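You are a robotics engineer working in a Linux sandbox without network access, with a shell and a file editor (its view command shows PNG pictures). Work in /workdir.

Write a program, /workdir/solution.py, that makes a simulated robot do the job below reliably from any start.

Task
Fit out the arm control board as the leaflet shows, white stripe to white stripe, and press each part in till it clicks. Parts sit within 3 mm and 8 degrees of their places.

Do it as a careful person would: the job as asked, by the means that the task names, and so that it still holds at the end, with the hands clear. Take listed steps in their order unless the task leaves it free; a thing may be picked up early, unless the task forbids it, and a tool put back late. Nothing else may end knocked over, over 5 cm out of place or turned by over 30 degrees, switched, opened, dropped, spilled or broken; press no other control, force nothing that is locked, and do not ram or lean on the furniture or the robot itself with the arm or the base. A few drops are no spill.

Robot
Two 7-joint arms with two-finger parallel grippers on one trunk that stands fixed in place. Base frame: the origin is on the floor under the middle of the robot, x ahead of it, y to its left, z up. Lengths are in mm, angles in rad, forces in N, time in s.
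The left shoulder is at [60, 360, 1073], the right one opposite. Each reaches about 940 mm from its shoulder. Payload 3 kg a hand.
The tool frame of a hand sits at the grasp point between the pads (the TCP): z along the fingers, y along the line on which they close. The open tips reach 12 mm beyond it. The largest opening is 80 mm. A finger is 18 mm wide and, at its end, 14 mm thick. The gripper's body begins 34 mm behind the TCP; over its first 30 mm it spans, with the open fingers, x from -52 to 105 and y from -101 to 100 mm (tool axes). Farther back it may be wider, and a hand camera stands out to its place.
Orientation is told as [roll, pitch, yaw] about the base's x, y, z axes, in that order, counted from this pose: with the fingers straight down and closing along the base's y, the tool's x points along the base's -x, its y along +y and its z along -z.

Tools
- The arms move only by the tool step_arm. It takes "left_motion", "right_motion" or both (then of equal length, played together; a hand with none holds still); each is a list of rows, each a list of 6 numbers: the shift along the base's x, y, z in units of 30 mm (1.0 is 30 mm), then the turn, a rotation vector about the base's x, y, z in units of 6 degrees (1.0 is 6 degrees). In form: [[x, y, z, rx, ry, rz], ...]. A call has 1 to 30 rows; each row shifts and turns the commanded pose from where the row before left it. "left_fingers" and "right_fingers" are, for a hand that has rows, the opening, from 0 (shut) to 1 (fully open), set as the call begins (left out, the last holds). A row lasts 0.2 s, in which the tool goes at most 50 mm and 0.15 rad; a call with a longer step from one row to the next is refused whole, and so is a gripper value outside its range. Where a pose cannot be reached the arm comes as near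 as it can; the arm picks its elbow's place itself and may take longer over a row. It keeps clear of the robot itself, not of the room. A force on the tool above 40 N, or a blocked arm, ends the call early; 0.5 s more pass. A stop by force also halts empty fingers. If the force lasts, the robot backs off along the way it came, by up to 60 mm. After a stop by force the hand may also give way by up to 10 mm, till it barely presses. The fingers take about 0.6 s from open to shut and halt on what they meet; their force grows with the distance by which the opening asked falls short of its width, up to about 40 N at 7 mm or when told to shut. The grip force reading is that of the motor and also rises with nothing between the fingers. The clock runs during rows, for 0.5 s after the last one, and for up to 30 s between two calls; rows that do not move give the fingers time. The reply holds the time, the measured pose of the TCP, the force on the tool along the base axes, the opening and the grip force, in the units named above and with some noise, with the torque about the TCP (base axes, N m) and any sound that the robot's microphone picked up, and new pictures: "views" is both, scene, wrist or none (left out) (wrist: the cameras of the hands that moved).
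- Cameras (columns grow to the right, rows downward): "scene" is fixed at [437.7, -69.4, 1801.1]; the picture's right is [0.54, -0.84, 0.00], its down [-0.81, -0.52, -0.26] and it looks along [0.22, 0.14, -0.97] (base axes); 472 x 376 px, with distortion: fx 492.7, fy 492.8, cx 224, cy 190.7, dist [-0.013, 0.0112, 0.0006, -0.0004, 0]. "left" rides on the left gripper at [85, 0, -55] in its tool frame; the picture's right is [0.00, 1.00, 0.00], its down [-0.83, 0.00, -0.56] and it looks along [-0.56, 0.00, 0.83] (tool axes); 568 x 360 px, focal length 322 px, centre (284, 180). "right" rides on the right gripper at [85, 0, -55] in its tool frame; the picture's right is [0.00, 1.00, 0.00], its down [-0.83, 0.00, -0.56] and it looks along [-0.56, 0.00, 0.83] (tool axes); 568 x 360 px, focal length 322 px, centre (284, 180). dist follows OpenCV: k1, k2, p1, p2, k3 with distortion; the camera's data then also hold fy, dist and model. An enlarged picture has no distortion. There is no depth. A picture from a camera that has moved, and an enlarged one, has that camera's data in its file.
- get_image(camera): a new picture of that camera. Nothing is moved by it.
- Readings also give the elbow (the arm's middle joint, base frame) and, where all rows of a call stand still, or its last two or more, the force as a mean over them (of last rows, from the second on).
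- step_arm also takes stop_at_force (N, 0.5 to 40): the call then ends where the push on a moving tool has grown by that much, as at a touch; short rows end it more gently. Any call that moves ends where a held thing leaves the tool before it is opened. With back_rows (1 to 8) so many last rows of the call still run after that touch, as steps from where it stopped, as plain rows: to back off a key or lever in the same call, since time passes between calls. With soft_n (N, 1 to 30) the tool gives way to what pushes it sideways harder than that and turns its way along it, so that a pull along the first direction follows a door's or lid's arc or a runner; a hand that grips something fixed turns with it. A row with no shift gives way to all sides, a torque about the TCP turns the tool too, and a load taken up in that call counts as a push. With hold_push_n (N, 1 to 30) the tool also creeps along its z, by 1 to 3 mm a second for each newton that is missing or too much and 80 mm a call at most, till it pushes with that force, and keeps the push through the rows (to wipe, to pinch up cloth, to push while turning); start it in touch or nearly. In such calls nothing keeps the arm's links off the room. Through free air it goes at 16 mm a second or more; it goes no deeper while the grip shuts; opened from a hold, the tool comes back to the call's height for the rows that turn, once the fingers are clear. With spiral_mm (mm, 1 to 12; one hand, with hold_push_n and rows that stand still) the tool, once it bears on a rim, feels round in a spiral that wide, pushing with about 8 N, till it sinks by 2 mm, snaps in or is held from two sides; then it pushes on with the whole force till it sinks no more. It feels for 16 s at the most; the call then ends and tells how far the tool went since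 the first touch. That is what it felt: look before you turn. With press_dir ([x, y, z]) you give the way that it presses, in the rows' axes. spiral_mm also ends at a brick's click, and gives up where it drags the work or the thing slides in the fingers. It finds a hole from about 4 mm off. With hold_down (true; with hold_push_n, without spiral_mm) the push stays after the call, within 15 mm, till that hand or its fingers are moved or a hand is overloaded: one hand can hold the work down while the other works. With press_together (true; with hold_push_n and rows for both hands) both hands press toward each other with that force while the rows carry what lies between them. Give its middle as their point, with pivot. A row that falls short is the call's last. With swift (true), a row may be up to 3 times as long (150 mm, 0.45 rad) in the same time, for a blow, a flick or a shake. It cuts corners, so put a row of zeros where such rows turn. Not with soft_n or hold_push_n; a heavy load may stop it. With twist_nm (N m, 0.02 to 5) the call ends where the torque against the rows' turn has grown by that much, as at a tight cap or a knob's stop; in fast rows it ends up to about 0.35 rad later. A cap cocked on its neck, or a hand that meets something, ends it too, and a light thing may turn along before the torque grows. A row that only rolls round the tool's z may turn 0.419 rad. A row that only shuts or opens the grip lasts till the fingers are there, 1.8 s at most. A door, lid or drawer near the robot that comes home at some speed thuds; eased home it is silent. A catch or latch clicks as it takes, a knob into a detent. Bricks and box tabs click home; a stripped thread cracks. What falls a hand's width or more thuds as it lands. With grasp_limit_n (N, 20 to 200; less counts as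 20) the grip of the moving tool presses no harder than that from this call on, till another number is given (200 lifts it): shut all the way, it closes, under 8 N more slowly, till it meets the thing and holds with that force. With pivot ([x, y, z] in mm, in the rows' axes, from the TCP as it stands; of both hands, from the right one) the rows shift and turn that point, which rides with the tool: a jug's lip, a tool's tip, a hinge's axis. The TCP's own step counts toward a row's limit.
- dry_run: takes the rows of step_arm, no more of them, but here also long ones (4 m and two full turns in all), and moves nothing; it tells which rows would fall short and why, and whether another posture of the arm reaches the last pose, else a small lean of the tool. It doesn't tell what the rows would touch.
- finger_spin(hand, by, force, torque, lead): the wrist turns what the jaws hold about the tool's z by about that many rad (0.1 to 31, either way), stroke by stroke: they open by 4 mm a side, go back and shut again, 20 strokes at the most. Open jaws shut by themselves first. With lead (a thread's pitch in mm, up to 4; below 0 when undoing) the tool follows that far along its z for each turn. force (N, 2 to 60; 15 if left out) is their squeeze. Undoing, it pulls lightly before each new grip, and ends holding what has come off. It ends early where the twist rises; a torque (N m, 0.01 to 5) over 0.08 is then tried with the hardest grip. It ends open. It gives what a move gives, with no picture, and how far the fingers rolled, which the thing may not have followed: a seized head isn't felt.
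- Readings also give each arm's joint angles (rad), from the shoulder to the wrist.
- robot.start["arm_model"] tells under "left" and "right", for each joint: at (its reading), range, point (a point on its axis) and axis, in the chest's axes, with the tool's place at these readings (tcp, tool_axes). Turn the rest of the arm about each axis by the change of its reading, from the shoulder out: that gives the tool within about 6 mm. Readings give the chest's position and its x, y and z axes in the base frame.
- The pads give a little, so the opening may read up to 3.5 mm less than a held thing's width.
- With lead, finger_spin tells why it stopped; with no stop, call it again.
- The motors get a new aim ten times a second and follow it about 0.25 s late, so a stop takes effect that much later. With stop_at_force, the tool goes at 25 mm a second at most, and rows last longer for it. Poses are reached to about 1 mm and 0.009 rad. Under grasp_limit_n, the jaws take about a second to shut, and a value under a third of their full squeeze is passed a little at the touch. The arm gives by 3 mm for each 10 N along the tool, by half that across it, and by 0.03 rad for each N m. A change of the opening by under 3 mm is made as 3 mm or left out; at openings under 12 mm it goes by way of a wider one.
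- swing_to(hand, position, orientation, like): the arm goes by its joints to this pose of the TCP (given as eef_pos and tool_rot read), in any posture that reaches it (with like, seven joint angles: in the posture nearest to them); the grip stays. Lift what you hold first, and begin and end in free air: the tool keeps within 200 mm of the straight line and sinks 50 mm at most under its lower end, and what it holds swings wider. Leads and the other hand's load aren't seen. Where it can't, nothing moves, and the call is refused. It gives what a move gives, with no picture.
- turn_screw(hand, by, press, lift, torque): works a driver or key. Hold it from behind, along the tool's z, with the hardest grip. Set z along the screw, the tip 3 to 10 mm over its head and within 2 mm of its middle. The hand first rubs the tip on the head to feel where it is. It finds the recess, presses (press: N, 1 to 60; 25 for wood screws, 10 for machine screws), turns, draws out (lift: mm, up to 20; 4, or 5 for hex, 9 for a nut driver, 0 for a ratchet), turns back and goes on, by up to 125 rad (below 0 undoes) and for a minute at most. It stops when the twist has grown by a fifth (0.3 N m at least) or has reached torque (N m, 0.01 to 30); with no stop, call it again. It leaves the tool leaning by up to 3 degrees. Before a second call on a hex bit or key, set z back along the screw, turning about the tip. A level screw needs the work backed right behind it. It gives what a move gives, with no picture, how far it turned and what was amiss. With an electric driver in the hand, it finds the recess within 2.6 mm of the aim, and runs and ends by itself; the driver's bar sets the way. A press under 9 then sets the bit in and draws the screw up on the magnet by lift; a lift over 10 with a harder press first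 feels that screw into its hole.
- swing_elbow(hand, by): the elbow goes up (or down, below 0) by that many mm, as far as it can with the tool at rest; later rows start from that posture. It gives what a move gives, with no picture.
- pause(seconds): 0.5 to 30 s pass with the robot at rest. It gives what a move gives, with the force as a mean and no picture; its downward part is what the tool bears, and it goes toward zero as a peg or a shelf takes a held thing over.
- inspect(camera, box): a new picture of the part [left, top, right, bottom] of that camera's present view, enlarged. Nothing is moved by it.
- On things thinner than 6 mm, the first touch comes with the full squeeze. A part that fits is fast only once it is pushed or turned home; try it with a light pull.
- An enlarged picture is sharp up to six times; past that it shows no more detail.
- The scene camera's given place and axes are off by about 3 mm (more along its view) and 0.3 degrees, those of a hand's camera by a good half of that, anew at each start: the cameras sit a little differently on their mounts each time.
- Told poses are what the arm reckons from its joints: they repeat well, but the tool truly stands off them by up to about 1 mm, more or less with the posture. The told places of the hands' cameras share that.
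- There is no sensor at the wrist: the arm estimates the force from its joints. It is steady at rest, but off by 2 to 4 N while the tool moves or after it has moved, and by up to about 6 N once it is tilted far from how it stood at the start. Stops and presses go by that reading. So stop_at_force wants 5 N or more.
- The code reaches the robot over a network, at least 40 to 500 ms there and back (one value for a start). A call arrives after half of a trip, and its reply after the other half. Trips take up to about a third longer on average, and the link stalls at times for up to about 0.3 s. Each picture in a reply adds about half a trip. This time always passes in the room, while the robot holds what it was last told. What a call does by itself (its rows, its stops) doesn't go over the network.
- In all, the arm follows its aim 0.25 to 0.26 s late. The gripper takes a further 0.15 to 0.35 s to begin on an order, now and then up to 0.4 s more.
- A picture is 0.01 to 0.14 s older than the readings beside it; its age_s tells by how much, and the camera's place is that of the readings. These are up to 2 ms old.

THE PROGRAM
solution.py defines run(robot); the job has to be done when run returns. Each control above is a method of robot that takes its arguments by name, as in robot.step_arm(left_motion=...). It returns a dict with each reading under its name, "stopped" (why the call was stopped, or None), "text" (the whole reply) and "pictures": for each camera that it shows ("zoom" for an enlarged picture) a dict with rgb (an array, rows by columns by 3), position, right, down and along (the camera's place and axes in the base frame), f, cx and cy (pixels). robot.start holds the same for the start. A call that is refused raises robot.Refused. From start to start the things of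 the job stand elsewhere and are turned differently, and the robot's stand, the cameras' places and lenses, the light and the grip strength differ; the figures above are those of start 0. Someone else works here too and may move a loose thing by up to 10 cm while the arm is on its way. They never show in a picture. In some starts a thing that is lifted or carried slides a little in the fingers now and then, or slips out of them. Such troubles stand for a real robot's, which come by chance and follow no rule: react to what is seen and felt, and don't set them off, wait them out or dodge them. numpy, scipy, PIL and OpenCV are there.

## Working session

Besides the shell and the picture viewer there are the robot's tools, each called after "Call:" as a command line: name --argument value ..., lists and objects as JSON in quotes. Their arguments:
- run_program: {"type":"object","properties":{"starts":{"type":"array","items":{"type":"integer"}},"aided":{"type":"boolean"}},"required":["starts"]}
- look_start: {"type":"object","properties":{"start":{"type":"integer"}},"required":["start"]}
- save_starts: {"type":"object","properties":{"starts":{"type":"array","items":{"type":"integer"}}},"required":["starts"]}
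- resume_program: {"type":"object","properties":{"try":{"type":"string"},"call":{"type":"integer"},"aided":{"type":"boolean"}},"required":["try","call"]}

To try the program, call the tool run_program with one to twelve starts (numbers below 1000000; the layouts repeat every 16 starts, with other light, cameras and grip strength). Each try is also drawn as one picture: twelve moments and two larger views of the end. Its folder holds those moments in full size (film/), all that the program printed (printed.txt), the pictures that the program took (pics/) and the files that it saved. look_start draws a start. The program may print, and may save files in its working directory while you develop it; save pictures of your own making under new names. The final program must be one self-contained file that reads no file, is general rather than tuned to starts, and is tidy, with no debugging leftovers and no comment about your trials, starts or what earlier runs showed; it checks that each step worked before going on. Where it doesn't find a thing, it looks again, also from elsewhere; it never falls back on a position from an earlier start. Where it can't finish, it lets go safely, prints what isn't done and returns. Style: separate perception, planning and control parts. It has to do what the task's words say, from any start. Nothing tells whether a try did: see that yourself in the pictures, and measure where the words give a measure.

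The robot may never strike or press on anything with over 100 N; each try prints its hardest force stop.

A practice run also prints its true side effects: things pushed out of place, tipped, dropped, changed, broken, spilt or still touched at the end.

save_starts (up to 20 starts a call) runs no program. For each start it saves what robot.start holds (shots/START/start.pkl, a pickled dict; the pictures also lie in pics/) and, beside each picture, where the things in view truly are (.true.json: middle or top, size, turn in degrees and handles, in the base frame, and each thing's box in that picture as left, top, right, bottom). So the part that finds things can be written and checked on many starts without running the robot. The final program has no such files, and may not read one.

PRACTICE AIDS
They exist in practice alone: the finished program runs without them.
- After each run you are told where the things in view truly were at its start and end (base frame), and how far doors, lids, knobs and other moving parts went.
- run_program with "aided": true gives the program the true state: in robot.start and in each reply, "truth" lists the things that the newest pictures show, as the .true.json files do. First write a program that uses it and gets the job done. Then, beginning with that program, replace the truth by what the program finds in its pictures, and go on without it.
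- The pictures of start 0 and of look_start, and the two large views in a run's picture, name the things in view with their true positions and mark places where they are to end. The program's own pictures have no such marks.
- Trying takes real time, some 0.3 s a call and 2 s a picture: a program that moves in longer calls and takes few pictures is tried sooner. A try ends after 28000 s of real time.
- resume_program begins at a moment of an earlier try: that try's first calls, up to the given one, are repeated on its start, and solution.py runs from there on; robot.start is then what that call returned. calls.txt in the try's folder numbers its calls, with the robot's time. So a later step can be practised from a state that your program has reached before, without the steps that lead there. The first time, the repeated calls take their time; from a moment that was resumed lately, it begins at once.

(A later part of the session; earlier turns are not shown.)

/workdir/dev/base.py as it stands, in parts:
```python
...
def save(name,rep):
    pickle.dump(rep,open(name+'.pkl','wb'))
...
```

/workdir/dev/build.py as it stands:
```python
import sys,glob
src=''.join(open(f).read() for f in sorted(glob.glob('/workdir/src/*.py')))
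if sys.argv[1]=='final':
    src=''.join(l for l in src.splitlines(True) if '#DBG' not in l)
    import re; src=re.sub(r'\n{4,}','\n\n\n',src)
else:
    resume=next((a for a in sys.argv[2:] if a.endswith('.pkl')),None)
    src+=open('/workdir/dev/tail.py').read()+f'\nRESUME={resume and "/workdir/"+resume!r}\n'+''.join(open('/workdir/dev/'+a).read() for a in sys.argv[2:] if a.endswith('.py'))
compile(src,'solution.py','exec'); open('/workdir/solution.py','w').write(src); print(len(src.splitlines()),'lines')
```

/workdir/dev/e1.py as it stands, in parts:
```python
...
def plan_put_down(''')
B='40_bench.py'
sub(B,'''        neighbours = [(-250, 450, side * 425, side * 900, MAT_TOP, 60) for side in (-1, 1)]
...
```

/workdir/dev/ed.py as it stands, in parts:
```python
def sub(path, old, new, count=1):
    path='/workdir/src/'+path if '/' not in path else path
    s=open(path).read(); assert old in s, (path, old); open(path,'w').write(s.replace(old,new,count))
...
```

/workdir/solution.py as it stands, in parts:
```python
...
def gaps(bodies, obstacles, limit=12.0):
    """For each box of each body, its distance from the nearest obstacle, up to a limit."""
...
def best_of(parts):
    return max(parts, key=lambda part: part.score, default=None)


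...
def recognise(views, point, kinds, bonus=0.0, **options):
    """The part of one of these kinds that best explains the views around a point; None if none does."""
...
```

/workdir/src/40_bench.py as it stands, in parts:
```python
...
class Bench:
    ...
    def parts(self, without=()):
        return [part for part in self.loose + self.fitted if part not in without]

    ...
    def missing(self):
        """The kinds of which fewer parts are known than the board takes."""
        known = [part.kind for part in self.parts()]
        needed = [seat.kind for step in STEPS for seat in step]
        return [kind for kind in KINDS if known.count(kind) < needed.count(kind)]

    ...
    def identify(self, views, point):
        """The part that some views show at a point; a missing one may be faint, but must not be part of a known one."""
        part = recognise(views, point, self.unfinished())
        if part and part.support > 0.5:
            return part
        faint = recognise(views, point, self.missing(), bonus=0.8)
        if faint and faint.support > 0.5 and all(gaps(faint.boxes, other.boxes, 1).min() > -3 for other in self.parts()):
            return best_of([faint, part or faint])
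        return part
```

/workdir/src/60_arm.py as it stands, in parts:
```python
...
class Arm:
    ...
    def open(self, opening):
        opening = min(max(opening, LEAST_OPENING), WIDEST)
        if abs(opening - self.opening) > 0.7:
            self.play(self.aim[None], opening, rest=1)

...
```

```bash
cd /workdir; python dev/build.py final; python dev/lint.py; wc -l solution.py; cat src/57_plan.py src/55_grasp.py
```

```text
2444 lines
unused def run
undefined x top
undefined leg top
undefined limits top
undefined y top
undefined kind top
['        if faint and faint.support > 0.5 and all(gaps(faint.boxes, other.boxes, 1).min() > -3 for other in self.parts()):']
2444 solution.py


RESERVE = 1.2


def openness(points, sides, bodies):
    """For each side, the share of the points that the bodies do not hide from there."""
    origins, rays = np.repeat(points, len(sides), 0), np.tile(sides, (len(points), 1))
    hidden = np.zeros(len(rays), bool)
    for shape, frame in bodies:
        hidden |= shape.cast(apply(inverse(frame), origins), rays @ frame[:3, :3])[0] < 250
    return 1 - hidden.reshape(len(points), -1).mean(0)


def novelty(target, sides, eyes):
    """For each side, the sine of its angle with the nearest line of sight that was used already."""
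    return np.linalg.norm(np.cross(sides[:, None], unit(np.array(eyes) - target)), axis=2).min(1)


def remoteness(tools, tool):
    """How far each of some poses lies from one pose; four degrees count as a millimetre."""
    cosine = ((tools[:, :3, :3] * tool[:3, :3]).sum((1, 2)) - 1) / 2
    return np.linalg.norm(tools[:, :3, 3] - tool[:3, 3], axis=1) + np.degrees(np.arccos(cosine.clip(-1, 1))) / 4


def shunning(grasps, failures):
    """The grasps, at a higher cost where they are like those that failed."""
    return grasps.charged(sum((1.5 * (remoteness(grasps.tools, tool) < 7) for tool in failures), 0.0))


def grasp_of(arm):
    """The grasp in which an arm holds its part, as one row."""
    tool, grasps = inverse(arm.held.pose), grasps_of(arm.held.kind)
    off = remoteness(grasps.tools, tool) + (np.abs(grasps.width - arm.opening - GIVE) - 2).clip(0)
    grasp = replace(grasps[[off.argmin()]], tools=tool[None])
    return grasp if off.min() < 6 else replace(grasp, width=np.array([arm.opening + GIVE]), lever=np.array([99.0]))


def plan_presses(arm, seat, bench, failures):
    """The grasps with which an arm can fill a seat."""
    poses = shifted(seat.poses(bench.board), -RESERVE * UP)
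    return pressing_grasps(arm, shunning(grasps_of(seat.kind), failures), poses, bench.obstacles())


def plan_press(arm, seat, bench, failures):
    """The pose in which an arm can press the part that it holds into a seat; None if its grasp does not allow it."""
    grasp, best = shunning(grasp_of(arm), failures), (9.0, None)
    for frame in seat.poses(bench.board):
        usable = pressing_grasps(arm, grasp, [shifted(frame, 0.3 * UP)], bench.obstacles())
        if len(usable) and usable.cost[0] < best[0]:
            best = usable.cost[0], frame
    return best[1]


@dataclass
class Fetch:
    """A part to pick up, and how; aside tells that it is only to be laid elsewhere."""
    arm: "Arm"
    part: Part
    grasp: Grasps
    cost: float
    aside: bool = False


def is_pinned(part, bench):
    """Whether another loose part lies over this one."""
    raised = part.kind.boxes.placed(shifted(part.pose, np.arange(0, 40, 4)[:, None] * UP))
    clear = [gaps(raised, other.boxes, 1).min(1) for other in bench.loose if other is not part]
    return any(gap.min() < min(gap[0], 0) - 2 for gap in clear)


def plan_fetch(seat, parts, arms, bench, failures, ceiling):
    """The best way to pick up one of these parts so that it gets to the seat with one hand-over at most."""
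    presses = {arm: plan_presses(arm, seat, bench, failures) for arm in arms}
    grasps = shunning(grasps_of(seat.kind), failures)
    options = [(arm, part, picking_grasps(arm, part, grasps, bench.obstacles([part])))
               for part in parts if not is_pinned(part, bench) for arm in arms]
    options = sorted((option for option in options if len(option[2])), key=lambda option: option[2].cost[0])
    plan = None
    for arm, part, picks in options:
        _, ours, theirs = np.intersect1d(picks.number, presses[arm].number, return_indices=True)
        direct = picks[ours].charged(presses[arm].cost[theirs])
        if len(direct) and direct.cost[0] < ceiling:
            plan, ceiling = Fetch(arm, part, direct[0], direct.cost[0]), direct.cost[0]
    for arm, part, picks in options:
        if ceiling > 3.5 and len(presses[arm.other]):
            passing = plan_pass(arm, arm.other, picks, presses[arm.other], bench, ceiling - 0.5)
            if passing and passing.cost + 0.5 < ceiling:
                plan, ceiling = Fetch(arm, part, passing.give, passing.cost + 0.5), passing.cost + 0.5
    return plan


def plan_removal(parts, arms, bench, failures, ceiling):
    """The best way to pick up the first of these parts that can be picked up at all, to lay it elsewhere."""
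    for part in parts:
        if is_pinned(part, bench):
            continue
        obstacles, plans = bench.obstacles([part]), []
        for grasps, arm in itertools.product((grasps_of(part.kind), pinches_of(part)), arms):
            picks = picking_grasps(arm, part, shunning(grasps, failures), obstacles)
            if len(picks) and picks.cost[0] < ceiling:
                plans.append(Fetch(arm, part, picks[0], picks.cost[0], aside=True))
        if plans:
            return min(plans, key=lambda plan: plan.cost)
    return None


def parts_near(parts, bench, reach):
    """The other loose parts that come within reach of these, nearest first."""
    boxes = Boxes.join([part.boxes for part in parts])
    apart = {other: gaps(other.boxes, boxes, reach).min() for other in bench.loose if other not in parts}
    return sorted((other for other in apart if apart[other] < reach), key=apart.get)


def plan_next_pick(seat, arms, bench, failures):
    """What to pick up next for a seat: its part, or else something that is in the way; None if nothing can be."""
    seated = Part(seat.kind, seat.poses(bench.board)[0])
    on_board = [part for part in parts_near([seated], bench, 25) if part.middle[2] > bench.board[2, 3]]
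    if on_board:
        return (plan_removal(on_board, arms, bench, failures, 30)
                or plan_removal(parts_near(on_board, bench, 60), arms, bench, failures, 30))
    parts = [part for part in bench.loose if part.kind is seat.kind]
    for ceiling in (7, 14):
        plan = (plan_fetch(seat, parts, arms, bench, failures, ceiling)
                or plan_removal([part for part in parts if not bench.lies_free(part)], arms, bench, failures, ceiling)
                or plan_removal(parts_near(parts, bench, 4 * ceiling), arms, bench, failures, ceiling))
        if plan:
            return plan
    return plan_removal(parts + parts_near([seated], bench, 100), arms, bench, failures, 30)


def plan_lift(arm, obstacles):
    """Two poses by which an arm lifts what it has just grasped, with the least rubbing on the things around."""
    tool, obstacles = arm.aim, obstacles.near(arm.aim[:3, 3], 250)
    sideways = directions(range(0, 360, 45), (0,))
    ways = []
    for nudge, way in itertools.product([0 * UP, *(4 * sideways), *(9 * sideways)], (UP, -tool[:3, 2])):
        first = shifted(tool, nudge + 1.5 * UP)
        probes = shifted(first, np.array([0, 3, 6, 10, 15, 21, 28, 36])[:, None] * way)
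        rubbing = (-gaps(arm.boxes.placed(probes), obstacles, 1).min(1) - 1).clip(0).max()
        ways.append((rubbing + 0.15 * np.linalg.norm(nudge), first, shifted(first, STANDOFF * way)))
    return min(ways, key=lambda way: way[0])[1:]


def wiggle(tool, centre):
    """Rows of poses that work a part round a small circle and twist it to and fro, to find the mouth of its socket."""
    angles = np.linspace(0, 3 * np.pi, 13)[1:]
    shifts = 2.5 * np.column_stack([np.cos(angles), np.sin(angles), 0 * angles])
    twists = turn("z", 2 * np.sin(angles * 4 / 3))
    return np.concatenate([pose(centre + shifts - twists @ centre, twists) @ tool, tool[None]])


def plan_put_down(arm, bench):
    """Tool poses, best first, at which the held part lies about flat on a free spot that both arms reach."""
    shape, held = arm.held.body
    spots = apply(bench.board, [(x, y, FOAM_TOP) for x in range(-115, 70, 20) for y in pair(PAD_MIDDLE)])
    reach = np.max([np.linalg.norm((spots - each.chain.points[0])[:, :2], axis=1) for each in (arm, arm.other)], 0)
    room = np.min([np.linalg.norm(spots - part.middle, axis=1) - part.kind.shape.radius for part in bench.loose]
                  + [np.full(len(spots), 200)], 0) - shape.radius
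    costs = (reach - 600).clip(0) / 80 + (60 - room).clip(0) / 8
    spots, costs = spots[np.argsort(costs)[:6]], np.sort(costs)[:6]
    leans = np.array(list(itertools.product(range(-45, 46, 5), repeat=2)))
    rotations = Rotation.from_euler("XY", leans, degrees=True).as_matrix() @ DOWNWARD
    middle = apply(held, shape.middle)
    lowest = np.vstack([apply(held, shape.corners), finger_shape(round(arm.opening + 10)).corners]) - middle
    heights = -(lowest @ rotations[:, 2].T).min(0)
    tumble = heights / 2.5 + (lean(rotations) / 40) ** 2
    tools, total = [], []
    for index, yaw in itertools.product(np.argsort(tumble)[[0, 3, 10]], range(0, 360, 30)):
        rotation = turn("z", yaw) @ rotations[index]
        tools.append(pose(spots + (heights[index] + 0.5) * UP - rotation @ middle, rotation))
        total.append(costs + tumble[index])
    tools, obstacles = np.concatenate(tools), bench.obstacles()
    total = (np.concatenate(total) + strain(arm, tools, obstacles) + 0.002 * remoteness(tools, arm.tool)
             + crowding(hand_boxes(arm.opening + 10).placed(shifted(tools, 1.5 * UP)), obstacles))
    return tools[np.argsort(total)[:np.isfinite(total).sum()]]


PLAY, GIVE, LEAST_OPENING = 2.0, 2.0, 12.5
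STANDOFF = 45.0


@dataclass
class Grasps:
    """Rows of grasps.

    tools: the hand's pose in the frame of the part.  family: shared by grasps that differ by a shift alone.
    area: what each pad bears on.  lever: how far that lies beside the axis along which the part is pressed home.
    """
    tools: np.ndarray
    width: np.ndarray
    family: np.ndarray
    area: np.ndarray
    lever: np.ndarray
    cost: np.ndarray
    number: np.ndarray

    @staticmethod
    def stack(groups):
        columns = [np.concatenate(column) for column in zip(*groups)]
        return Grasps(*columns, np.arange(len(columns[0])))

    def __getitem__(self, index):
        return Grasps(*(column[index] for column in vars(self).values()))

    def __len__(self):
        return len(self.width)

    def charged(self, cost):
        """The grasps at a higher cost, cheapest first, without those that cost too much."""
        total = self.cost + cost
        order = np.argsort(total, kind="stable")
        return replace(self, cost=total)[order[total[order] < 50]]

    def hands(self, play=PLAY):
        """The boxes that the hand fills while it closes from some play on each side."""
        opening = np.maximum(self.width + 2 * play, LEAST_OPENING)
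        return hand_boxes(opening, (opening - self.width) / 2).placed(self.tools)


def pad_points():
    """Points on a pad's face, as (x, z), with the area that each stands for; two grooves cross the face."""
    x, z = (a.ravel() for a in np.meshgrid(np.arange(-8.25, 8.3, 1.1), np.arange(-5.1, 11.5, 1.1)))
    area = 1.21 * np.where((np.abs(x) < 3) | (np.abs(z - 3) < 3), 0.4, 1.0) * (np.abs(x) + z < 17.8)
    return np.column_stack([x, z]), area


@cache
def grasps_of(kind):
    """All grasps in which the pads squeeze two opposite faces of a part and touch nothing else of it."""
    points, areas = pad_points()
    found = []
    faces = [(Boxes.from_limits(box), "xyz".index(name)) for box, names in kind.grips for name in names]
    for (box, axis), angle in itertools.product(faces, range(0, 360, 15)):
        closing = np.eye(3)[axis]
        along = from_rotvec(np.radians(angle) * closing) @ np.roll(closing, 1)
        axes = np.column_stack([np.cross(closing, along), closing, along])
        step = (1.0 if angle % 90 == 0 else 1.5) * (2 if kind is FAN else 1)
        wide, _, deep = box.half @ np.abs(axes)
        sideways = np.arange(0, wide + 6.5, step)
        depths = deep - 0.45 - TIP - step * np.arange(-8 // step, 2 * deep / step)
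        offsets = np.array(list(itertools.product(np.r_[-sideways[:0:-1], sideways], depths)))
        spots = (offsets[:, None] + points) @ axes[:, ::2].T
        bearing = np.clip(np.where(closing, 9, box.half - np.abs(spots)).min(2) + 0.5, 0, 1) * areas
        area = bearing.sum(1)
        middle = box.centre + (bearing[..., None] * spots).sum(1) / np.maximum(area, 1e-6)[:, None]
        lever = np.linalg.norm(middle[:, :2], axis=1) if axis < 2 else np.full(len(area), 99.0)
        tools, width = pose(box.centre + offsets @ axes[:, ::2].T, axes), 2 * box.half[axis]
        hand = Boxes.from_limits(hand_limits(width + 12.4, 6) + (-0.8, 0.8, 0, 0, -30, 0.6))
        good = (area > 7) & (bearing[:, points[:, 1] < TIP - 1].sum(1) > 1)
        good[good] = gaps(hand.placed(tools[good]), kind.boxes, 1).min(1) > 0
        for roll in (0, 180):
            same = np.ones(good.sum())
            found.append((tools[good] @ pose(rotation=turn("z", roll)), width * same, len(found) * same,
                          area[good], lever[good], 0 * same))
    return Grasps.stack(found)


def pinches_of(part):
    """Grasps from above across whatever stands out of a part as it lies, good enough to move it elsewhere.

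    Thin pins would dig into a pad, so a grasp that bears on them is a last resort.
    """
    shape = part.kind.shape
    points = np.vstack([shape.corners, shape.edge_points[:900]])
    points, on_pin = points - shape.middle, (points[:, 2] < -1) & (GOLD in shape.colours)
    leans = ((0, 0), (0, 18), (0, -18), (0, 35), (0, -35), (15, 0), (-15, 0), (30, 0), (-30, 0))
    found = []
    for yaw, tilt in itertools.product(np.arange(0, 180, 7.5), leans):
        axes = part.pose[:3, :3].T @ Rotation.from_euler("ZXY", (yaw, *tilt), degrees=True).as_matrix() @ DOWNWARD
        x, y, z = (points @ axes).T
        depths = z.max() - 0.4 - TIP - np.array([0, 1, 2, 3.5, 5, 7, 9, 12])
        offsets = np.array(list(itertools.product(np.arange(-8, 9, 2.0), depths)))
        beside, ahead = np.abs(x - offsets[:, :1]), z - offsets[:, 1:]
        on_pad = (beside < PAD_HALF + 0.7) & (ahead > PAD_BACK) & (ahead < TIP + 0.5)
        well_on = (beside < PAD_HALF - 1.6) & (ahead > PAD_BACK + 2) & (ahead < TIP - 1.3)
        reach, spans, pricks = [], [], False
        for outward in pair(y):
            reach.append(np.where(on_pad, outward, -99).max(1))
            touch = well_on & (outward > reach[-1][:, None] - 0.7)
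            pricks |= (on_pad & on_pin & (outward > reach[-1][:, None] - 1.5)).any(1)
            spans.append([[np.where(touch, way * along, -999).max(1) for way in pair(1)] for along in (x, z)])
        first, second = np.array(spans)
        apart = np.linalg.norm((-first - second[:, ::-1]).max(1).clip(0), axis=0)
        width = reach[0] + reach[1]
        skew = np.degrees(np.arctan2(apart, width))
        good = (skew < 33) & (width > 4) & (width < 66)
        middles = np.column_stack([offsets[:, 0], (reach[1] - reach[0]) / 2, offsets[:, 1]])
        tools, width = pose(shape.middle + middles[good] @ axes.T, axes), width[good]
        cost = (skew / 20) ** 2 + (offsets[:, 0] / 10) ** 2 + 0.07 * (depths[0] - offsets[:, 1])
        cost = cost[good] + 1 + (tilt[0] / 35) ** 2 + 10 * pricks[good]
        for roll in (0, 180):
            same = np.ones(len(width))
            found.append((tools @ pose(rotation=turn("z", roll)), width, len(found) * same, 30 * same, 99 * same, cost))
    return Grasps.stack(found)


def tightness(gap, scale):
    """Cost of passing things at a gap; none from 2.5 times the scale on."""
    return np.where(gap > 0.15 * scale, (scale / np.maximum(gap, 1e-3) - 0.4).clip(0), np.inf)


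def crowding(hands, obstacles):
    """Cost of hands among obstacles.  The fingertips may come down very near what lies below them."""
    cost = np.full(len(hands.centre), np.inf)
    obstacles = obstacles.near(hands.centre[:, 0].mean(0), 330) if len(cost) else obstacles
    free = np.flatnonzero(gaps(hands[:, :4], obstacles, 1).min(1, initial=1) > 0.2)
    raised = hands[free]
    raised.centre[:, :4] += 3 * UP
    gap = gaps(raised, obstacles, 10)
    cost[free] = tightness(gap[:, :8].min(1, initial=9), 1.25) + tightness(gap[:, 8:].min(1, initial=99) - 1.5, 3.3)
    return cost


def strain(arm, tools, obstacles):
    """Cost of reaching these poses and of backing off from them."""
    ends = np.concatenate([tools, shifted(backed(tools, 25), 25 * UP)])
    joints, room = arm.chain.solve(ends)
    clear = gaps(arm_boxes(arm, ends, joints, hand_boxes(20)[:0]), obstacles, 20).min(1)
    room = np.where(clear > 12, room, -1).reshape(2, -1).min(0)
    across = (-arm.sign * tools[:, 1, 3] - 170).clip(0) / 120
    return np.where(room > 0.04, 4 * (0.3 - room).clip(0) + across, np.inf)


def by_family(grasps, judge):
    """A cost judged on the first grasp of each family alone."""
    if not len(grasps):
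        return np.zeros(0)
    _, first, member = np.unique(grasps.family, return_index=True, return_inverse=True)
    return judge(grasps[first])[member]


def lean(tools):
    """How far the fingers point away from straight down, in degrees."""
    return np.degrees(np.arccos(np.clip(-tools[..., 2, 2], -1, 1)))


def picking_grasps(arm, part, grasps, obstacles):
    """Those of the grasps by which an arm can pick a part up."""
    tilt = lean(part.pose @ grasps.tools)
    grasps = grasps.charged(np.where(tilt < 62, 0.5 * (tilt / 40) ** 2 + 22 / grasps.area, np.inf))
    grasps = grasps.charged(by_family(grasps, lambda some: strain(arm, part.pose @ some.tools, obstacles)))
    return grasps.charged(crowding(replace(grasps, tools=part.pose @ grasps.tools).hands(), obstacles))


def pressing_grasps(arm, grasps, seat_poses, obstacles):
    """Those of the grasps with which an arm can press a part into one of these poses."""
    tilt = lean(grasps.tools)
    grasps = grasps.charged(np.where(tilt < 47, (tilt / 30) ** 2 + 50 / grasps.area + (grasps.lever / 4) ** 2, np.inf))
    grasps = grasps[grasps.cost < 7]
    costs = []
    for frame in seat_poses:
        cost = by_family(grasps, lambda some: strain(arm, frame @ some.tools, obstacles))
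        near = np.isfinite(cost)
        cost[near] += crowding(replace(grasps, tools=frame @ grasps.tools)[near].hands(2.5), obstacles)
        costs.append(cost)
    return grasps.charged(np.min(costs, 0))


def plan_station(giver, taker, give, take, bench):
    """A pose of the part at which both arms can hold it with these grasps, and its cost; None if there is none."""
    across = unit(take.tools[:3, 2] - give.tools[:3, 2])
    above = unit(-take.tools[:3, 2] - give.tools[:3, 2] + 1e-3 * (give.tools[:3, 0] + give.tools[:3, 1]))
    above = unit(above - across * (above @ across))
    level = np.array([giver.sign * np.cross(across, above), giver.sign * across, above])
    angles = list(itertools.product((0, -25, 25, -50, 50), (0, -20, 20), range(0, 360, 20)))
    rotations = Rotation.from_euler("ZXY", angles, degrees=True).as_matrix() @ level
    rotations = rotations[np.maximum(lean(rotations @ give.tools[:3, :3]), lean(rotations @ take.tools[:3, :3])) < 102]
    obstacles = bench.obstacles()
    hands = [hand_boxes(grasp.width + 12) for grasp in (give, take)]
    for height in (110, 150, 200):
        places = apply(bench.board, [(-110, 0, height), (-30, 0, height)])
        places[:, 1] *= 0.3
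        frames = pose(places[:, None], rotations).reshape(-1, 4, 4)
        for grasp, hand in zip((give, take), hands):
            frames = frames[gaps(hand.placed(frames @ grasp.tools), obstacles, 20).min(1, initial=20) > 16]
        cost, arms = np.zeros(len(frames)), []
        for arm, grasp, hand in zip((giver, taker), (give, take), hands):
            if not len(frames):
                break
            tools = np.concatenate([frames @ grasp.tools, backed(frames @ grasp.tools, STANDOFF)])
            joints, room = arm.chain.solve(tools)
            arms.append(arm_boxes(arm, tools[:len(frames)], joints[:len(frames)], hand))
            clear = gaps(arms[-1][:, -2:], obstacles, 20).min(1) > 18
            room = room.reshape(2, -1).min(0)
            away = np.abs(joints[:len(frames)] - arm.chain.REST).sum(1)
            cost += np.where(clear & (room > 0.1), 3 * (0.4 - room).clip(0) + 0.05 * away, np.inf)
        for index in np.argsort(cost)[:12]:
            ours, theirs = (boxes[index] for boxes in arms)
            if cost[index] < 9 and min(gaps(ours[-2:], theirs, 30).min(), gaps(theirs[-2:], ours, 30).min()) > 20:
                return frames[index], cost[index] + (height - 110) / 200
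    return None


def hemming(arm, tools):
    """For poses in free air: no cost if the arm gets there and back off clear of all things, else an endless one."""
    ends = np.concatenate([tools, backed(tools, STANDOFF)])
    joints, room = arm.chain.solve(ends)
    boxes = arm_boxes(arm, ends, joints, hand_boxes(arm.opening))
    clear = np.minimum(gaps(boxes, arm.bench.obstacles(), 20).min(1), gaps(boxes[:, -2:], arm.obstacles(), 20).min(1))
    return np.where(((room > 0.04) & (clear > 11)).reshape(2, -1).all(0), 0, np.inf)


@dataclass
class Pass:
    """A hand-over: the two grasps, and the pose of the part meanwhile."""
    give: Grasps
    take: Grasps
    station: np.ndarray
    cost: float


def holding_boxes(grasp):
    """The boxes, in the part's frame, that a hand fills while it holds a part and lets go of it."""
    return hand_boxes(grasp.width + 6, 3 + GIVE / 2).placed(grasp.tools)


def meeting_cost(holding, takes):
    """Cost of the nearness of one hand, given as boxes in the part's frame, to the hands of other grasps."""
    gap = gaps(takes.hands(3.0), holding, 8)
    return tightness(gap[:, :8].min(1, initial=9) - 0.6, 1.3) + tightness(gap[:, 8:].min(1, initial=9) - 2, 2.0)


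def thinned(grasps, count):
    """At most so many of the grasps of each family, spread over the cheapest of each sideways offset or depth."""
    local = np.round((grasps.tools[:, None, :3, 3] @ grasps.tools[:, :3, :3])[:, 0, ::2], 1)
    keep = np.zeros(len(grasps), bool)
    for column in local.T:
        keep[np.unique(np.column_stack([grasps.family, column]), axis=0, return_index=True)[1]] = True
    return grasps[keep][:count]


def plan_pass(giver, taker, gives, takes, bench, ceiling=12.0):
    """The cheapest hand-over from one of these grasps to one of those; None if none stays below the ceiling."""
    takes, pairs, best = thinned(takes, 400), [], ceiling
    for give in thinned(gives, 500):
        rivals = takes[give.cost + takes.cost < min(best + 0.8, ceiling)]
        if not len(rivals):
            break
        rivals = rivals[rivals.tools[:, :3, 2] @ give.tools[:3, 2] < 0.3]
        rivals = rivals.charged(give.cost + meeting_cost(holding_boxes(give), rivals))
        for index in np.unique(rivals.family, return_index=True)[1]:
            pairs.append((rivals.cost[index], give, rivals[index]))
            best = min(best, rivals.cost[index])
    plan, tried = None, set()
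    for cost, give, take in sorted(pairs, key=lambda entry: entry[0]):
        if cost + 0.3 > (plan.cost if plan else ceiling) or len(tried) > 7:
            break
        if (give.family, take.family) not in tried:
            tried.add((give.family, take.family))
            station = plan_station(giver, taker, give, take, bench)
            if station and (plan is None or cost + station[1] < plan.cost):
                plan = Pass(give, take, station[0], cost + station[1])
    return plan
```

```bash
cd /workdir/dev; python - <<'E'
from ed import sub
sub('40_bench.py','''        faint = recognise(views, point, self.missing(), bonus=0.8)
        if faint and faint.support > 0.5 and all(gaps(faint.boxes, other.boxes, 1).min() > -3 for other in self.parts()):
            return best_of([faint, part or faint])
        return part''','''        faint = recognise(views, point, self.missing(), bonus=0.8)
        apart = faint and all(gaps(faint.boxes, other.boxes, 1).min() > -3 for other in self.parts())
        return best_of([faint, part or faint]) if apart and faint.support > 0.5 else part''')
E
cd ..; python dev/build.py final; python dev/lint.py; cp solution.py tmp/final_v5.py; cat src/00_head.py; grep -n "DBG\|say(\|show(" solution.py
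```

```text
2443 lines
unused def run
undefined x top
undefined leg top
undefined limits top
undefined y top
undefined kind top
[]
"""Fit out the arm control board.

The parts lie strewn about, mostly on their sides.  Each one is measured with a hand camera,
picked up, passed from hand to hand until it is held from its top, and pressed into its socket.

Sections: geometry, models, perception, planning, control, the job.
Lengths are in mm.  A pose is a 4 x 4 matrix; poses are in the base frame unless named otherwise.
"""
import copy
import itertools
from contextlib import suppress
from dataclasses import dataclass, field, replace
from functools import cache, cached_property

import cv2
import numpy as np
from scipy.spatial import ConvexHull
from scipy.spatial.transform import Rotation, Slerp
```

Call:
run_program --starts '[72,73,74,75,76,77,78,79]' --aided false

```text
start 72: the program ran to its end; ended at 2073 s after 1214 calls; force stops 0; side effects: none; picture: runs/033_start72/film.png
truly, at the start (base frame, mm): stepper driver middle [655.0, 100.0, 750.0], turned 69.0 degrees; motor plug middle [424.0, 117.0, 747.0], turned 179.0 degrees; stepper driver middle [373.0, 120.0, 750.0], turned -11.0 degrees; motor plug middle [576.0, 260.0, 747.0], turned -137.0 degrees; stepper driver middle [466.0, -135.0, 758.0], turned -116.0 degrees; motor plug middle [478.0, 280.0, 747.0], turned -23.0 degrees; stepper driver middle [385.0, -116.0, 750.0], turned 17.0 degrees; motor plug middle [347.0, 13.0, 747.0], turned 38.0 degrees; arming plug middle [387.0, -295.0, 747.0], turned 8.0 degrees; blade fuse middle [676.0, -24.0, 744.0], turned 123.0 degrees; blade fuse middle [465.0, 72.0, 752.0], turned 10.0 degrees; plug-in relay middle [644.0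, 14.0, 750.0], turned 177.0 degrees; plug-in relay middle [379.0, 74.0, 750.0], turned 28.0 degrees; processor module middle [682.0, -292.0, 750.0], turned -65.0 degrees; network module middle [660.0, -48.0, 750.0], turned 9.0 degrees; cooling fan middle [455.0, -60.0, 766.0], turned 101.0 degrees
truly, at the end (base frame, mm): stepper driver middle [559.0, -57.0, 774.0], turned -90.0 degrees; motor plug middle [599.0, 24.0, 773.0], turned -90.0 degrees; motor plug middle [599.0, -16.0, 773.0], turned -90.0 degrees; motor plug middle [599.0, 63.0, 773.0], turned -90.0 degrees; stepper driver middle [559.0, 63.0, 774.0], turned -90.0 degrees; motor plug middle [599.0, -56.0, 773.0], turned -90.0 degrees; arming plug middle [598.0, -99.0, 778.0], turned -90.0 degrees; blade fuse middle [565.0, -98.0, 772.0], turned 90.0 degrees; blade fuse middle [533.0, -98.0, 772.0], turned 90.0 degrees; plug-in relay middle [501.0, -67.0, 774.0], turned 90.0 degrees; plug-in relay middle [501.0, -27.0, 774.0], turned 90.0 degrees; processor module middle [505.0, 63.0, 770.0], turned -90.0 degrees; network module middle [501.0, 18.0, 771.0], turned -90.0 degrees; cooling fan middle [559.0, 3.0, 783.0], turned 90.0 degrees; lower carrier middle [556.0, -695.0, 801.0], turned -90.0 degrees; rover chassis middle [538.0, 705.0, 793.0], turned -90.0 degrees

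start 73: the program ran to its end; ended at 1822 s after 1088 calls; force stops 0; side effects: none; picture: runs/033_start73/film.png
truly, at the start (base frame, mm): stepper driver middle [674.0, -19.0, 758.0], turned 10.0 degrees; motor plug middle [701.0, 40.0, 747.0], turned 163.0 degrees; stepper driver middle [643.0, 54.0, 758.0], turned 22.0 degrees; motor plug middle [737.0, 102.0, 746.0], turned 61.0 degrees; stepper driver middle [409.0, 47.0, 750.0], turned 121.0 degrees; motor plug middle [380.0, 148.0, 747.0], turned -28.0 degrees; stepper driver middle [381.0, 206.0, 750.0], turned -60.0 degrees; motor plug middle [404.0, -3.0, 747.0], turned -100.0 degrees; arming plug middle [388.0, -240.0, 747.0], turned 138.0 degrees; blade fuse middle [406.0, -294.0, 744.0], turned -27.0 degrees; blade fuse middle [623.0, -193.0, 749.0], turned 101.0 degrees; plug-in relay middle [568.0, -344.0, 750.0], turned 36.0 degrees; plug-in relay middle [430.0, -176.0, 750.0], turned -15.0 degrees; network module middle [478.0, -362.0, 750.0], turned 10.0 degrees; cooling fan middle [488.0, -72.0, 760.0], turned -103.0 degrees; radio board middle [596.0, 400.0, 779.0], turned -90.0 degrees
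truly, at the end (base frame, mm): stepper driver middle [609.0, -27.0, 774.0], turned -90.0 degrees; motor plug middle [649.0, -107.0, 773.0], turned -90.0 degrees; stepper driver middle [609.0, -107.0, 774.0], turned -90.0 degrees; motor plug middle [649.0, -26.0, 773.0], turned -90.0 degrees; motor plug middle [649.0, 13.0, 773.0], turned -90.0 degrees; stepper driver middle [609.0, 13.0, 774.0], turned -90.0 degrees; motor plug middle [649.0, -66.0, 773.0], turned -90.0 degrees; arming plug middle [649.0, -148.0, 778.0], turned -90.0 degrees; blade fuse middle [615.0, -149.0, 772.0], turned 90.0 degrees; blade fuse middle [583.0, -149.0, 772.0], turned 90.0 degrees; plug-in relay middle [551.0, -117.0, 773.0], turned 90.0 degrees; plug-in relay middle [551.0, -77.0, 773.0], turned -90.0 degrees; processor module middle [555.0, 13.0, 770.0], turned -90.0 degrees; network module middle [551.0, -32.0, 770.0], turned -90.0 degrees; cooling fan middle [609.0, -47.0, 783.0], turned 90.0 degrees; rover chassis middle [588.0, 655.0, 793.0], turned -90.0 degrees
purple stepper driver at (14, 38) on the board: the fingers did not close on the part
10 A fuse at (20, -84) on the board: the fingers did not close on the part

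start 74: the program ran to its end; ended at 1831 s after 1158 calls; force stops 1, the hardest at 40 N; side effects: none; picture: runs/033_start74/film.png
truly, at the start (base frame, mm): stepper driver middle [623.0, 364.0, 750.0], turned -154.0 degrees; motor plug middle [360.0, 236.0, 747.0], turned 130.0 degrees; stepper driver middle [445.0, 131.0, 753.0], turned -168.0 degrees; motor plug middle [451.0, 385.0, 747.0], turned 154.0 degrees; stepper driver middle [658.0, 160.0, 750.0], turned 33.0 degrees; motor plug middle [357.0, 351.0, 747.0], turned 65.0 degrees; stepper driver middle [314.0, 278.0, 750.0], turned -141.0 degrees; motor plug middle [568.0, 382.0, 747.0], turned 50.0 degrees; arming plug middle [521.0, -41.0, 754.0], turned 140.0 degrees; blade fuse middle [417.0, -22.0, 744.0], turned 176.0 degrees; blade fuse middle [662.0, 36.0, 744.0], turned 159.0 degrees; plug-in relay middle [425.0, 24.0, 750.0], turned -51.0 degrees; plug-in relay middle [650.0, 90.0, 750.0], turned 81.0 degrees; processor module middle [324.0, -102.0, 750.0], turned -49.0 degrees; network module middle [322.0, 61.0, 750.0], turned 14.0 degrees; cooling fan middle [377.0, 148.0, 763.0], turned 11.0 degrees
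truly, at the end (base frame, mm): stepper driver middle [559.0, 43.0, 774.0], turned -90.0 degrees; motor plug middle [599.0, 83.0, 773.0], turned -90.0 degrees; stepper driver middle [559.0, 163.0, 774.0], turned -90.0 degrees; motor plug middle [599.0, 163.0, 773.0], turned -90.0 degrees; stepper driver middle [559.0, 83.0, 774.0], turned -90.0 degrees; motor plug middle [599.0, 43.0, 773.0], turned -90.0 degrees; motor plug middle [599.0, 123.0, 773.0], turned -90.0 degrees; arming plug middle [599.0, 1.0, 778.0], turned -90.0 degrees; blade fuse middle [565.0, 1.0, 772.0], turned 90.0 degrees; blade fuse middle [533.0, 1.0, 772.0], turned 90.0 degrees; plug-in relay middle [501.0, 33.0, 773.0], turned 92.0 degrees; plug-in relay middle [501.0, 73.0, 773.0], turned 90.0 degrees; processor module middle [505.0, 163.0, 770.0], turned -90.0 degrees; network module middle [501.0, 118.0, 770.0], turned -90.0 degrees; cooling fan middle [559.0, 103.0, 783.0], turned 90.0 degrees; range finder middle [542.0, 630.0, 774.0], turned -90.0 degrees
15 A fuse at (-12, -84) on the board: the arm was stopped on its way
15 A fuse at (-12, -84) on the board: the 15 A fuse slipped from the fingers

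start 75: the program ran to its end; ended at 1835 s after 1144 calls; force stops 0; side effects: none; picture: runs/033_start75/film.png
truly, at the start (base frame, mm): stepper driver middle [806.0, 231.0, 750.0], turned -28.0 degrees; motor plug middle [805.0, -112.0, 747.0], turned -165.0 degrees; stepper driver middle [677.0, 225.0, 750.0], turned 86.0 degrees; motor plug middle [487.0, 162.0, 747.0], turned 175.0 degrees; stepper driver middle [594.0, -78.0, 752.0], turned 174.0 degrees; motor plug middle [631.0, 231.0, 747.0], turned 115.0 degrees; stepper driver middle [568.0, -157.0, 750.0], turned -118.0 degrees; motor plug middle [485.0, 65.0, 747.0], turned 85.0 degrees; arming plug middle [794.0, -183.0, 750.0], turned 123.0 degrees; blade fuse middle [470.0, -7.0, 744.0], turned 3.0 degrees; blade fuse middle [796.0, -343.0, 744.0], turned 48.0 degrees; plug-in relay middle [815.0, 5.0, 750.0], turned -47.0 degrees; plug-in relay middle [630.0, -374.0, 749.0], turned -88.0 degrees; processor module middle [563.0, -345.0, 754.0], turned 42.0 degrees; network module middle [684.0, -372.0, 749.0], turned 59.0 degrees; cooling fan middle [550.0, 35.0, 763.0], turned -93.0 degrees
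truly, at the end (base frame, mm): stepper driver middle [709.0, -107.0, 774.0], turned -90.0 degrees; motor plug middle [749.0, -107.0, 773.0], turned -90.0 degrees; stepper driver middle [709.0, -27.0, 774.0], turned -90.0 degrees; stepper driver middle [709.0, 13.0, 774.0], turned -90.0 degrees; motor plug middle [749.0, -67.0, 773.0], turned -90.0 degrees; arming plug middle [749.0, -149.0, 778.0], turned -90.0 degrees; blade fuse middle [715.0, -148.0, 772.0], turned 90.0 degrees; blade fuse middle [683.0, -148.0, 772.0], turned 90.0 degrees; plug-in relay middle [651.0, -117.0, 773.0], turned -90.0 degrees; plug-in relay middle [651.0, -77.0, 773.0], turned 90.0 degrees; processor module middle [655.0, 13.0, 771.0], turned -90.0 degrees; network module middle [651.0, -32.0, 770.0], turned -90.0 degrees; cooling fan middle [709.0, -47.0, 783.0], turned -90.0 degrees; hub washer middle [510.0, -675.0, 755.0], turned -90.0 degrees; drive motor middle [534.0, 725.0, 753.0], turned 172.0 degrees; blue roller middle [590.0, -698.0, 759.0], turned 0.0 degrees

start 76: the program ran to its end; ended at 1698 s after 1045 calls; force stops 0; side effects: none; picture: runs/033_start76/film.png
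truly, at the start (base frame, mm): stepper driver middle [510.0, 65.0, 758.0], turned 29.0 degrees; motor plug middle [645.0, 309.0, 747.0], turned -141.0 degrees; stepper driver middle [412.0, 146.0, 750.0], turned 180.0 degrees; motor plug middle [722.0, 189.0, 747.0], turned 164.0 degrees; stepper driver middle [455.0, 125.0, 750.0], turned 115.0 degrees; motor plug middle [401.0, 214.0, 747.0], turned 12.0 degrees; stepper driver middle [459.0, -74.0, 750.0], turned -57.0 degrees; motor plug middle [709.0, 316.0, 747.0], turned 166.0 degrees; arming plug middle [649.0, -241.0, 747.0], turned -74.0 degrees; blade fuse middle [531.0, -254.0, 744.0], turned 96.0 degrees; blade fuse middle [385.0, -68.0, 744.0], turned -103.0 degrees; plug-in relay middle [717.0, -188.0, 754.0], turned 128.0 degrees; plug-in relay middle [700.0, -251.0, 750.0], turned -88.0 degrees; processor module middle [494.0, -10.0, 753.0], turned -131.0 degrees; network module middle [402.0, 33.0, 753.0], turned 145.0 degrees; cooling fan middle [647.0, -94.0, 763.0], turned 11.0 degrees
truly, at the end (base frame, mm): stepper driver middle [609.0, -7.0, 774.0], turned -90.0 degrees; motor plug middle [649.0, 34.0, 773.0], turned -90.0 degrees; motor plug middle [649.0, -6.0, 773.0], turned -90.0 degrees; motor plug middle [649.0, 74.0, 773.0], turned -90.0 degrees; stepper driver middle [609.0, 113.0, 774.0], turned -90.0 degrees; motor plug middle [649.0, 113.0, 773.0], turned -90.0 degrees; arming plug middle [649.0, -48.0, 778.0], turned -90.0 degrees; blade fuse middle [615.0, -49.0, 772.0], turned 90.0 degrees; blade fuse middle [583.0, -48.0, 772.0], turned 90.0 degrees; plug-in relay middle [551.0, -17.0, 774.0], turned 90.0 degrees; plug-in relay middle [551.0, 23.0, 773.0], turned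 90.0 degrees; processor module middle [555.0, 113.0, 770.0], turned -90.0 degrees; network module middle [551.0, 68.0, 771.0], turned -89.0 degrees; cooling fan middle [609.0, 53.0, 783.0], turned -90.0 degrees; lower carrier middle [606.0, -645.0, 801.0], turned -90.0 degrees; orange roller middle [490.0, -692.0, 759.0], turned 0.0 degrees

start 77: the program ran to its end; ended at 1703 s after 1088 calls; force stops 0; side effects: none; picture: runs/033_start77/film.png
truly, at the start (base frame, mm): stepper driver middle [797.0, 106.0, 750.0], turned -80.0 degrees; motor plug middle [506.0, 191.0, 747.0], turned 44.0 degrees; stepper driver middle [696.0, 166.0, 754.0], turned 124.0 degrees; motor plug middle [549.0, 131.0, 747.0], turned 136.0 degrees; stepper driver middle [668.0, -94.0, 754.0], turned -93.0 degrees; motor plug middle [471.0, 202.0, 747.0], turned -95.0 degrees; stepper driver middle [501.0, 303.0, 750.0], turned 116.0 degrees; motor plug middle [638.0, 337.0, 747.0], turned -72.0 degrees; arming plug middle [830.0, -218.0, 747.0], turned 25.0 degrees; blade fuse middle [546.0, -82.0, 744.0], turned -30.0 degrees; blade fuse middle [608.0, -37.0, 752.0], turned 64.0 degrees; plug-in relay middle [624.0, -235.0, 754.0], turned 0.0 degrees; plug-in relay middle [502.0, 75.0, 750.0], turned -168.0 degrees; processor module middle [802.0, -25.0, 750.0], turned 90.0 degrees; network module middle [810.0, -77.0, 750.0], turned 146.0 degrees; cooling fan middle [520.0, -13.0, 757.0], turned 131.0 degrees
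truly, at the end (base frame, mm): stepper driver middle [709.0, 73.0, 774.0], turned -90.0 degrees; motor plug middle [749.0, 33.0, 773.0], turned -90.0 degrees; stepper driver middle [709.0, -7.0, 774.0], turned -90.0 degrees; motor plug middle [749.0, 113.0, 773.0], turned -90.0 degrees; motor plug middle [749.0, 73.0, 773.0], turned -90.0 degrees; stepper driver middle [709.0, 113.0, 774.0], turned -90.0 degrees; motor plug middle [749.0, -7.0, 773.0], turned -90.0 degrees; arming plug middle [749.0, -49.0, 778.0], turned -90.0 degrees; blade fuse middle [715.0, -49.0, 772.0], turned 90.0 degrees; plug-in relay middle [651.0, -17.0, 773.0], turned 89.0 degrees; plug-in relay middle [651.0, 23.0, 773.0], turned 90.0 degrees; processor module middle [655.0, 113.0, 770.0], turned -90.0 degrees; network module middle [651.0, 68.0, 770.0], turned -90.0 degrees; cooling fan middle [709.0, 53.0, 783.0], turned -90.0 degrees; rover wheel middle [536.0, 596.0, 778.0], turned -180.0 degrees; drive motor middle [534.0, 685.0, 753.0], turned 8.0 degrees
motor plug at (54, -2) on the board: the other hand did not close on the part

start 78: the program ran to its end; ended at 1756 s after 1163 calls; force stops 0; side effects: none; picture: runs/033_start78/film.png
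truly, at the start (base frame, mm): stepper driver middle [694.0, -49.0, 750.0], turned 151.0 degrees; motor plug middle [699.0, -175.0, 747.0], turned 37.0 degrees; stepper driver middle [356.0, 105.0, 748.0], turned 146.0 degrees; motor plug middle [443.0, 178.0, 747.0], turned 73.0 degrees; stepper driver middle [717.0, 50.0, 750.0], turned -104.0 degrees; motor plug middle [627.0, 169.0, 747.0], turned 82.0 degrees; stepper driver middle [481.0, -63.0, 750.0], turned 91.0 degrees; motor plug middle [381.0, -175.0, 747.0], turned 140.0 degrees; arming plug middle [552.0, -245.0, 751.0], turned -14.0 degrees; blade fuse middle [443.0, -227.0, 744.0], turned 141.0 degrees; blade fuse middle [704.0, -411.0, 744.0], turned 164.0 degrees; plug-in relay middle [557.0, 15.0, 755.0], turned 177.0 degrees; plug-in relay middle [425.0, -18.0, 750.0], turned 165.0 degrees; processor module middle [658.0, -419.0, 750.0], turned 3.0 degrees; network module middle [477.0, -19.0, 750.0], turned -13.0 degrees; cooling fan middle [479.0, -205.0, 762.0], turned -123.0 degrees
truly, at the end (base frame, mm): stepper driver middle [609.0, -157.0, 774.0], turned -90.0 degrees; motor plug middle [649.0, -117.0, 773.0], turned -90.0 degrees; stepper driver middle [609.0, -37.0, 774.0], turned -90.0 degrees; motor plug middle [649.0, -37.0, 773.0], turned -90.0 degrees; stepper driver middle [609.0, -117.0, 774.0], turned -90.0 degrees; motor plug middle [649.0, -156.0, 773.0], turned -90.0 degrees; motor plug middle [649.0, -76.0, 773.0], turned -90.0 degrees; arming plug middle [649.0, -199.0, 778.0], turned -90.0 degrees; blade fuse middle [615.0, -199.0, 772.0], turned 90.0 degrees; blade fuse middle [583.0, -199.0, 772.0], turned 90.0 degrees; plug-in relay middle [551.0, -167.0,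 773.0], turned 90.0 degrees; plug-in relay middle [551.0, -127.0, 773.0], turned 90.0 degrees; processor module middle [555.0, -37.0, 770.0], turned -90.0 degrees; network module middle [551.0, -82.0, 770.0], turned -90.0 degrees; cooling fan middle [609.0, -97.0, 783.0], turned 90.0 degrees; blue roller middle [490.0, -704.0, 759.0], turned 0.0 degrees
purple stepper driver at (14, -42) on the board: the arm was stopped on its way
purple stepper driver at (14, -42) on the board: the purple stepper driver slipped from the fingers

start 79: the program ran to its end; ended at 1942 s after 1098 calls; force stops 0; side effects: none; picture: runs/033_start79/film.png
truly, at the start (base frame, mm): stepper driver middle [457.0, 266.0, 750.0], turned -41.0 degrees; motor plug middle [523.0, 98.0, 747.0], turned 162.0 degrees; stepper driver middle [550.0, -37.0, 753.0], turned 180.0 degrees; motor plug middle [579.0, 113.0, 753.0], turned -134.0 degrees; stepper driver middle [526.0, -112.0, 750.0], turned -91.0 degrees; motor plug middle [457.0, 172.0, 747.0], turned -8.0 degrees; stepper driver middle [602.0, 273.0, 750.0], turned 35.0 degrees; motor plug middle [451.0, 23.0, 747.0], turned 96.0 degrees; arming plug middle [687.0, -312.0, 747.0], turned 47.0 degrees; blade fuse middle [502.0, 56.0, 744.0], turned 119.0 degrees; blade fuse middle [622.0, -142.0, 749.0], turned 166.0 degrees; plug-in relay middle [567.0, -287.0, 754.0], turned 27.0 degrees; plug-in relay middle [743.0, -127.0, 753.0], turned -13.0 degrees; processor module middle [461.0, 73.0, 750.0], turned -135.0 degrees; network module middle [428.0, -35.0, 750.0], turned -134.0 degrees; cooling fan middle [440.0, -189.0, 757.0], turned -66.0 degrees
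truly, at the end (base frame, mm): stepper driver middle [659.0, 63.0, 774.0], turned -90.0 degrees; motor plug middle [699.0, 63.0, 773.0], turned -90.0 degrees; motor plug middle [699.0, -57.0, 773.0], turned -90.0 degrees; motor plug middle [699.0, -17.0, 773.0], turned -90.0 degrees; stepper driver middle [659.0, -57.0, 774.0], turned -90.0 degrees; motor plug middle [699.0, 23.0, 773.0], turned -90.0 degrees; arming plug middle [699.0, -99.0, 778.0], turned -90.0 degrees; blade fuse middle [665.0, -99.0, 772.0], turned 90.0 degrees; blade fuse middle [633.0, -99.0, 772.0], turned 90.0 degrees; plug-in relay middle [601.0, -27.0, 773.0], turned 90.0 degrees; plug-in relay middle [601.0, -67.0, 773.0], turned 90.0 degrees; processor module middle [605.0, 63.0, 771.0], turned -90.0 degrees; network module middle [601.0, 18.0, 770.0], turned -90.0 degrees; cooling fan middle [659.0, 3.0, 783.0], turned -90.0 degrees; orange roller middle [540.0, -742.0, 759.0], turned 0.0 degrees; blue roller middle [540.0, -648.0, 759.0], turned 0.0 degrees
```

```bash
cd /workdir; ls runs/033_start75 runs/033_start75/film; cat runs/033_start7*/printed.txt
```

```text
runs/033_start75:
calls.txt
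film
film.png
pics
printed.txt
solution.py

runs/033_start75/film:
00_0s.png
01_52s.png
02_103s.png
03_172s.png
04_276s.png
05_421s.png
06_648s.png
07_799s.png
08_992s.png
09_1227s.png
10_1515s.png
11_1835s.png
purple stepper driver at (14, 38) on the board: the fingers did not close on the part
10 A fuse at (20, -84) on the board: the fingers did not close on the part
15 A fuse at (-12, -84) on the board: the arm was stopped on its way
15 A fuse at (-12, -84) on the board: the 15 A fuse slipped from the fingers
motor plug at (54, -2) on the board: the other hand did not close on the part
purple stepper driver at (14, -42) on the board: the arm was stopped on its way
purple stepper driver at (14, -42) on the board: the purple stepper driver slipped from the fingers
```

View /workdir/runs/033_start75/film.png

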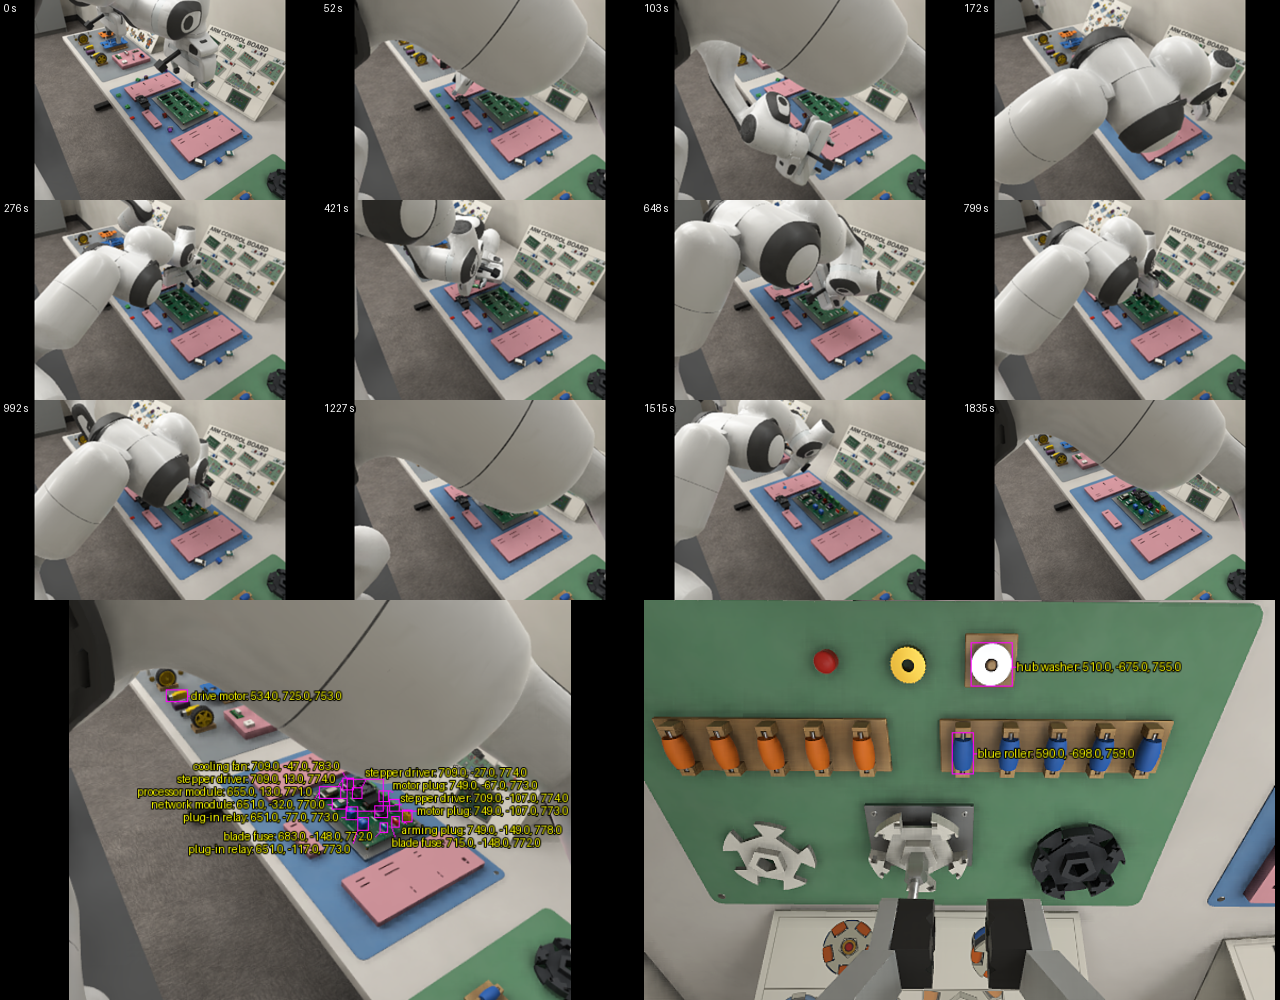

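```bash
cd /workdir; ls runs/033_start75/pics | tail -8; ls runs/033_start75/pics | wc -l; cat > dev/last.py <<'E'
"""Sheet of the last wrist pictures of some runs."""
import sys,glob,os
from PIL import Image, ImageDraw
n=int(sys.argv[1]); runs=sys.argv[2:]
sheet=Image.new('RGB',(n*426,len(runs)*270))
for r,run in enumerate(runs):
    fs=sorted(glob.glob(f'/workdir/runs/{run}/pics/*.png'),key=lambda f:int(os.path.basename(f).split('_')[0]))[-n:]
    for c,f in enumerate(fs):
        im=Image.open(f).convert('RGB').resize((426,270),Image.LANCZOS)
        ImageDraw.Draw(im).text((2,2),run+' '+os.path.basename(f),fill=(255,255,0))
        sheet.paste(im,(c*426,r*270))
sheet.save('/workdir/tmp/last.png')
E
python dev/last.py 4 033_start75 033_start77
```

```text
989_zoom.json
989_zoom.png
992_zoom.json
992_zoom.png
995_zoom.json
995_zoom.png
998_zoom.json
998_zoom.png
490
```

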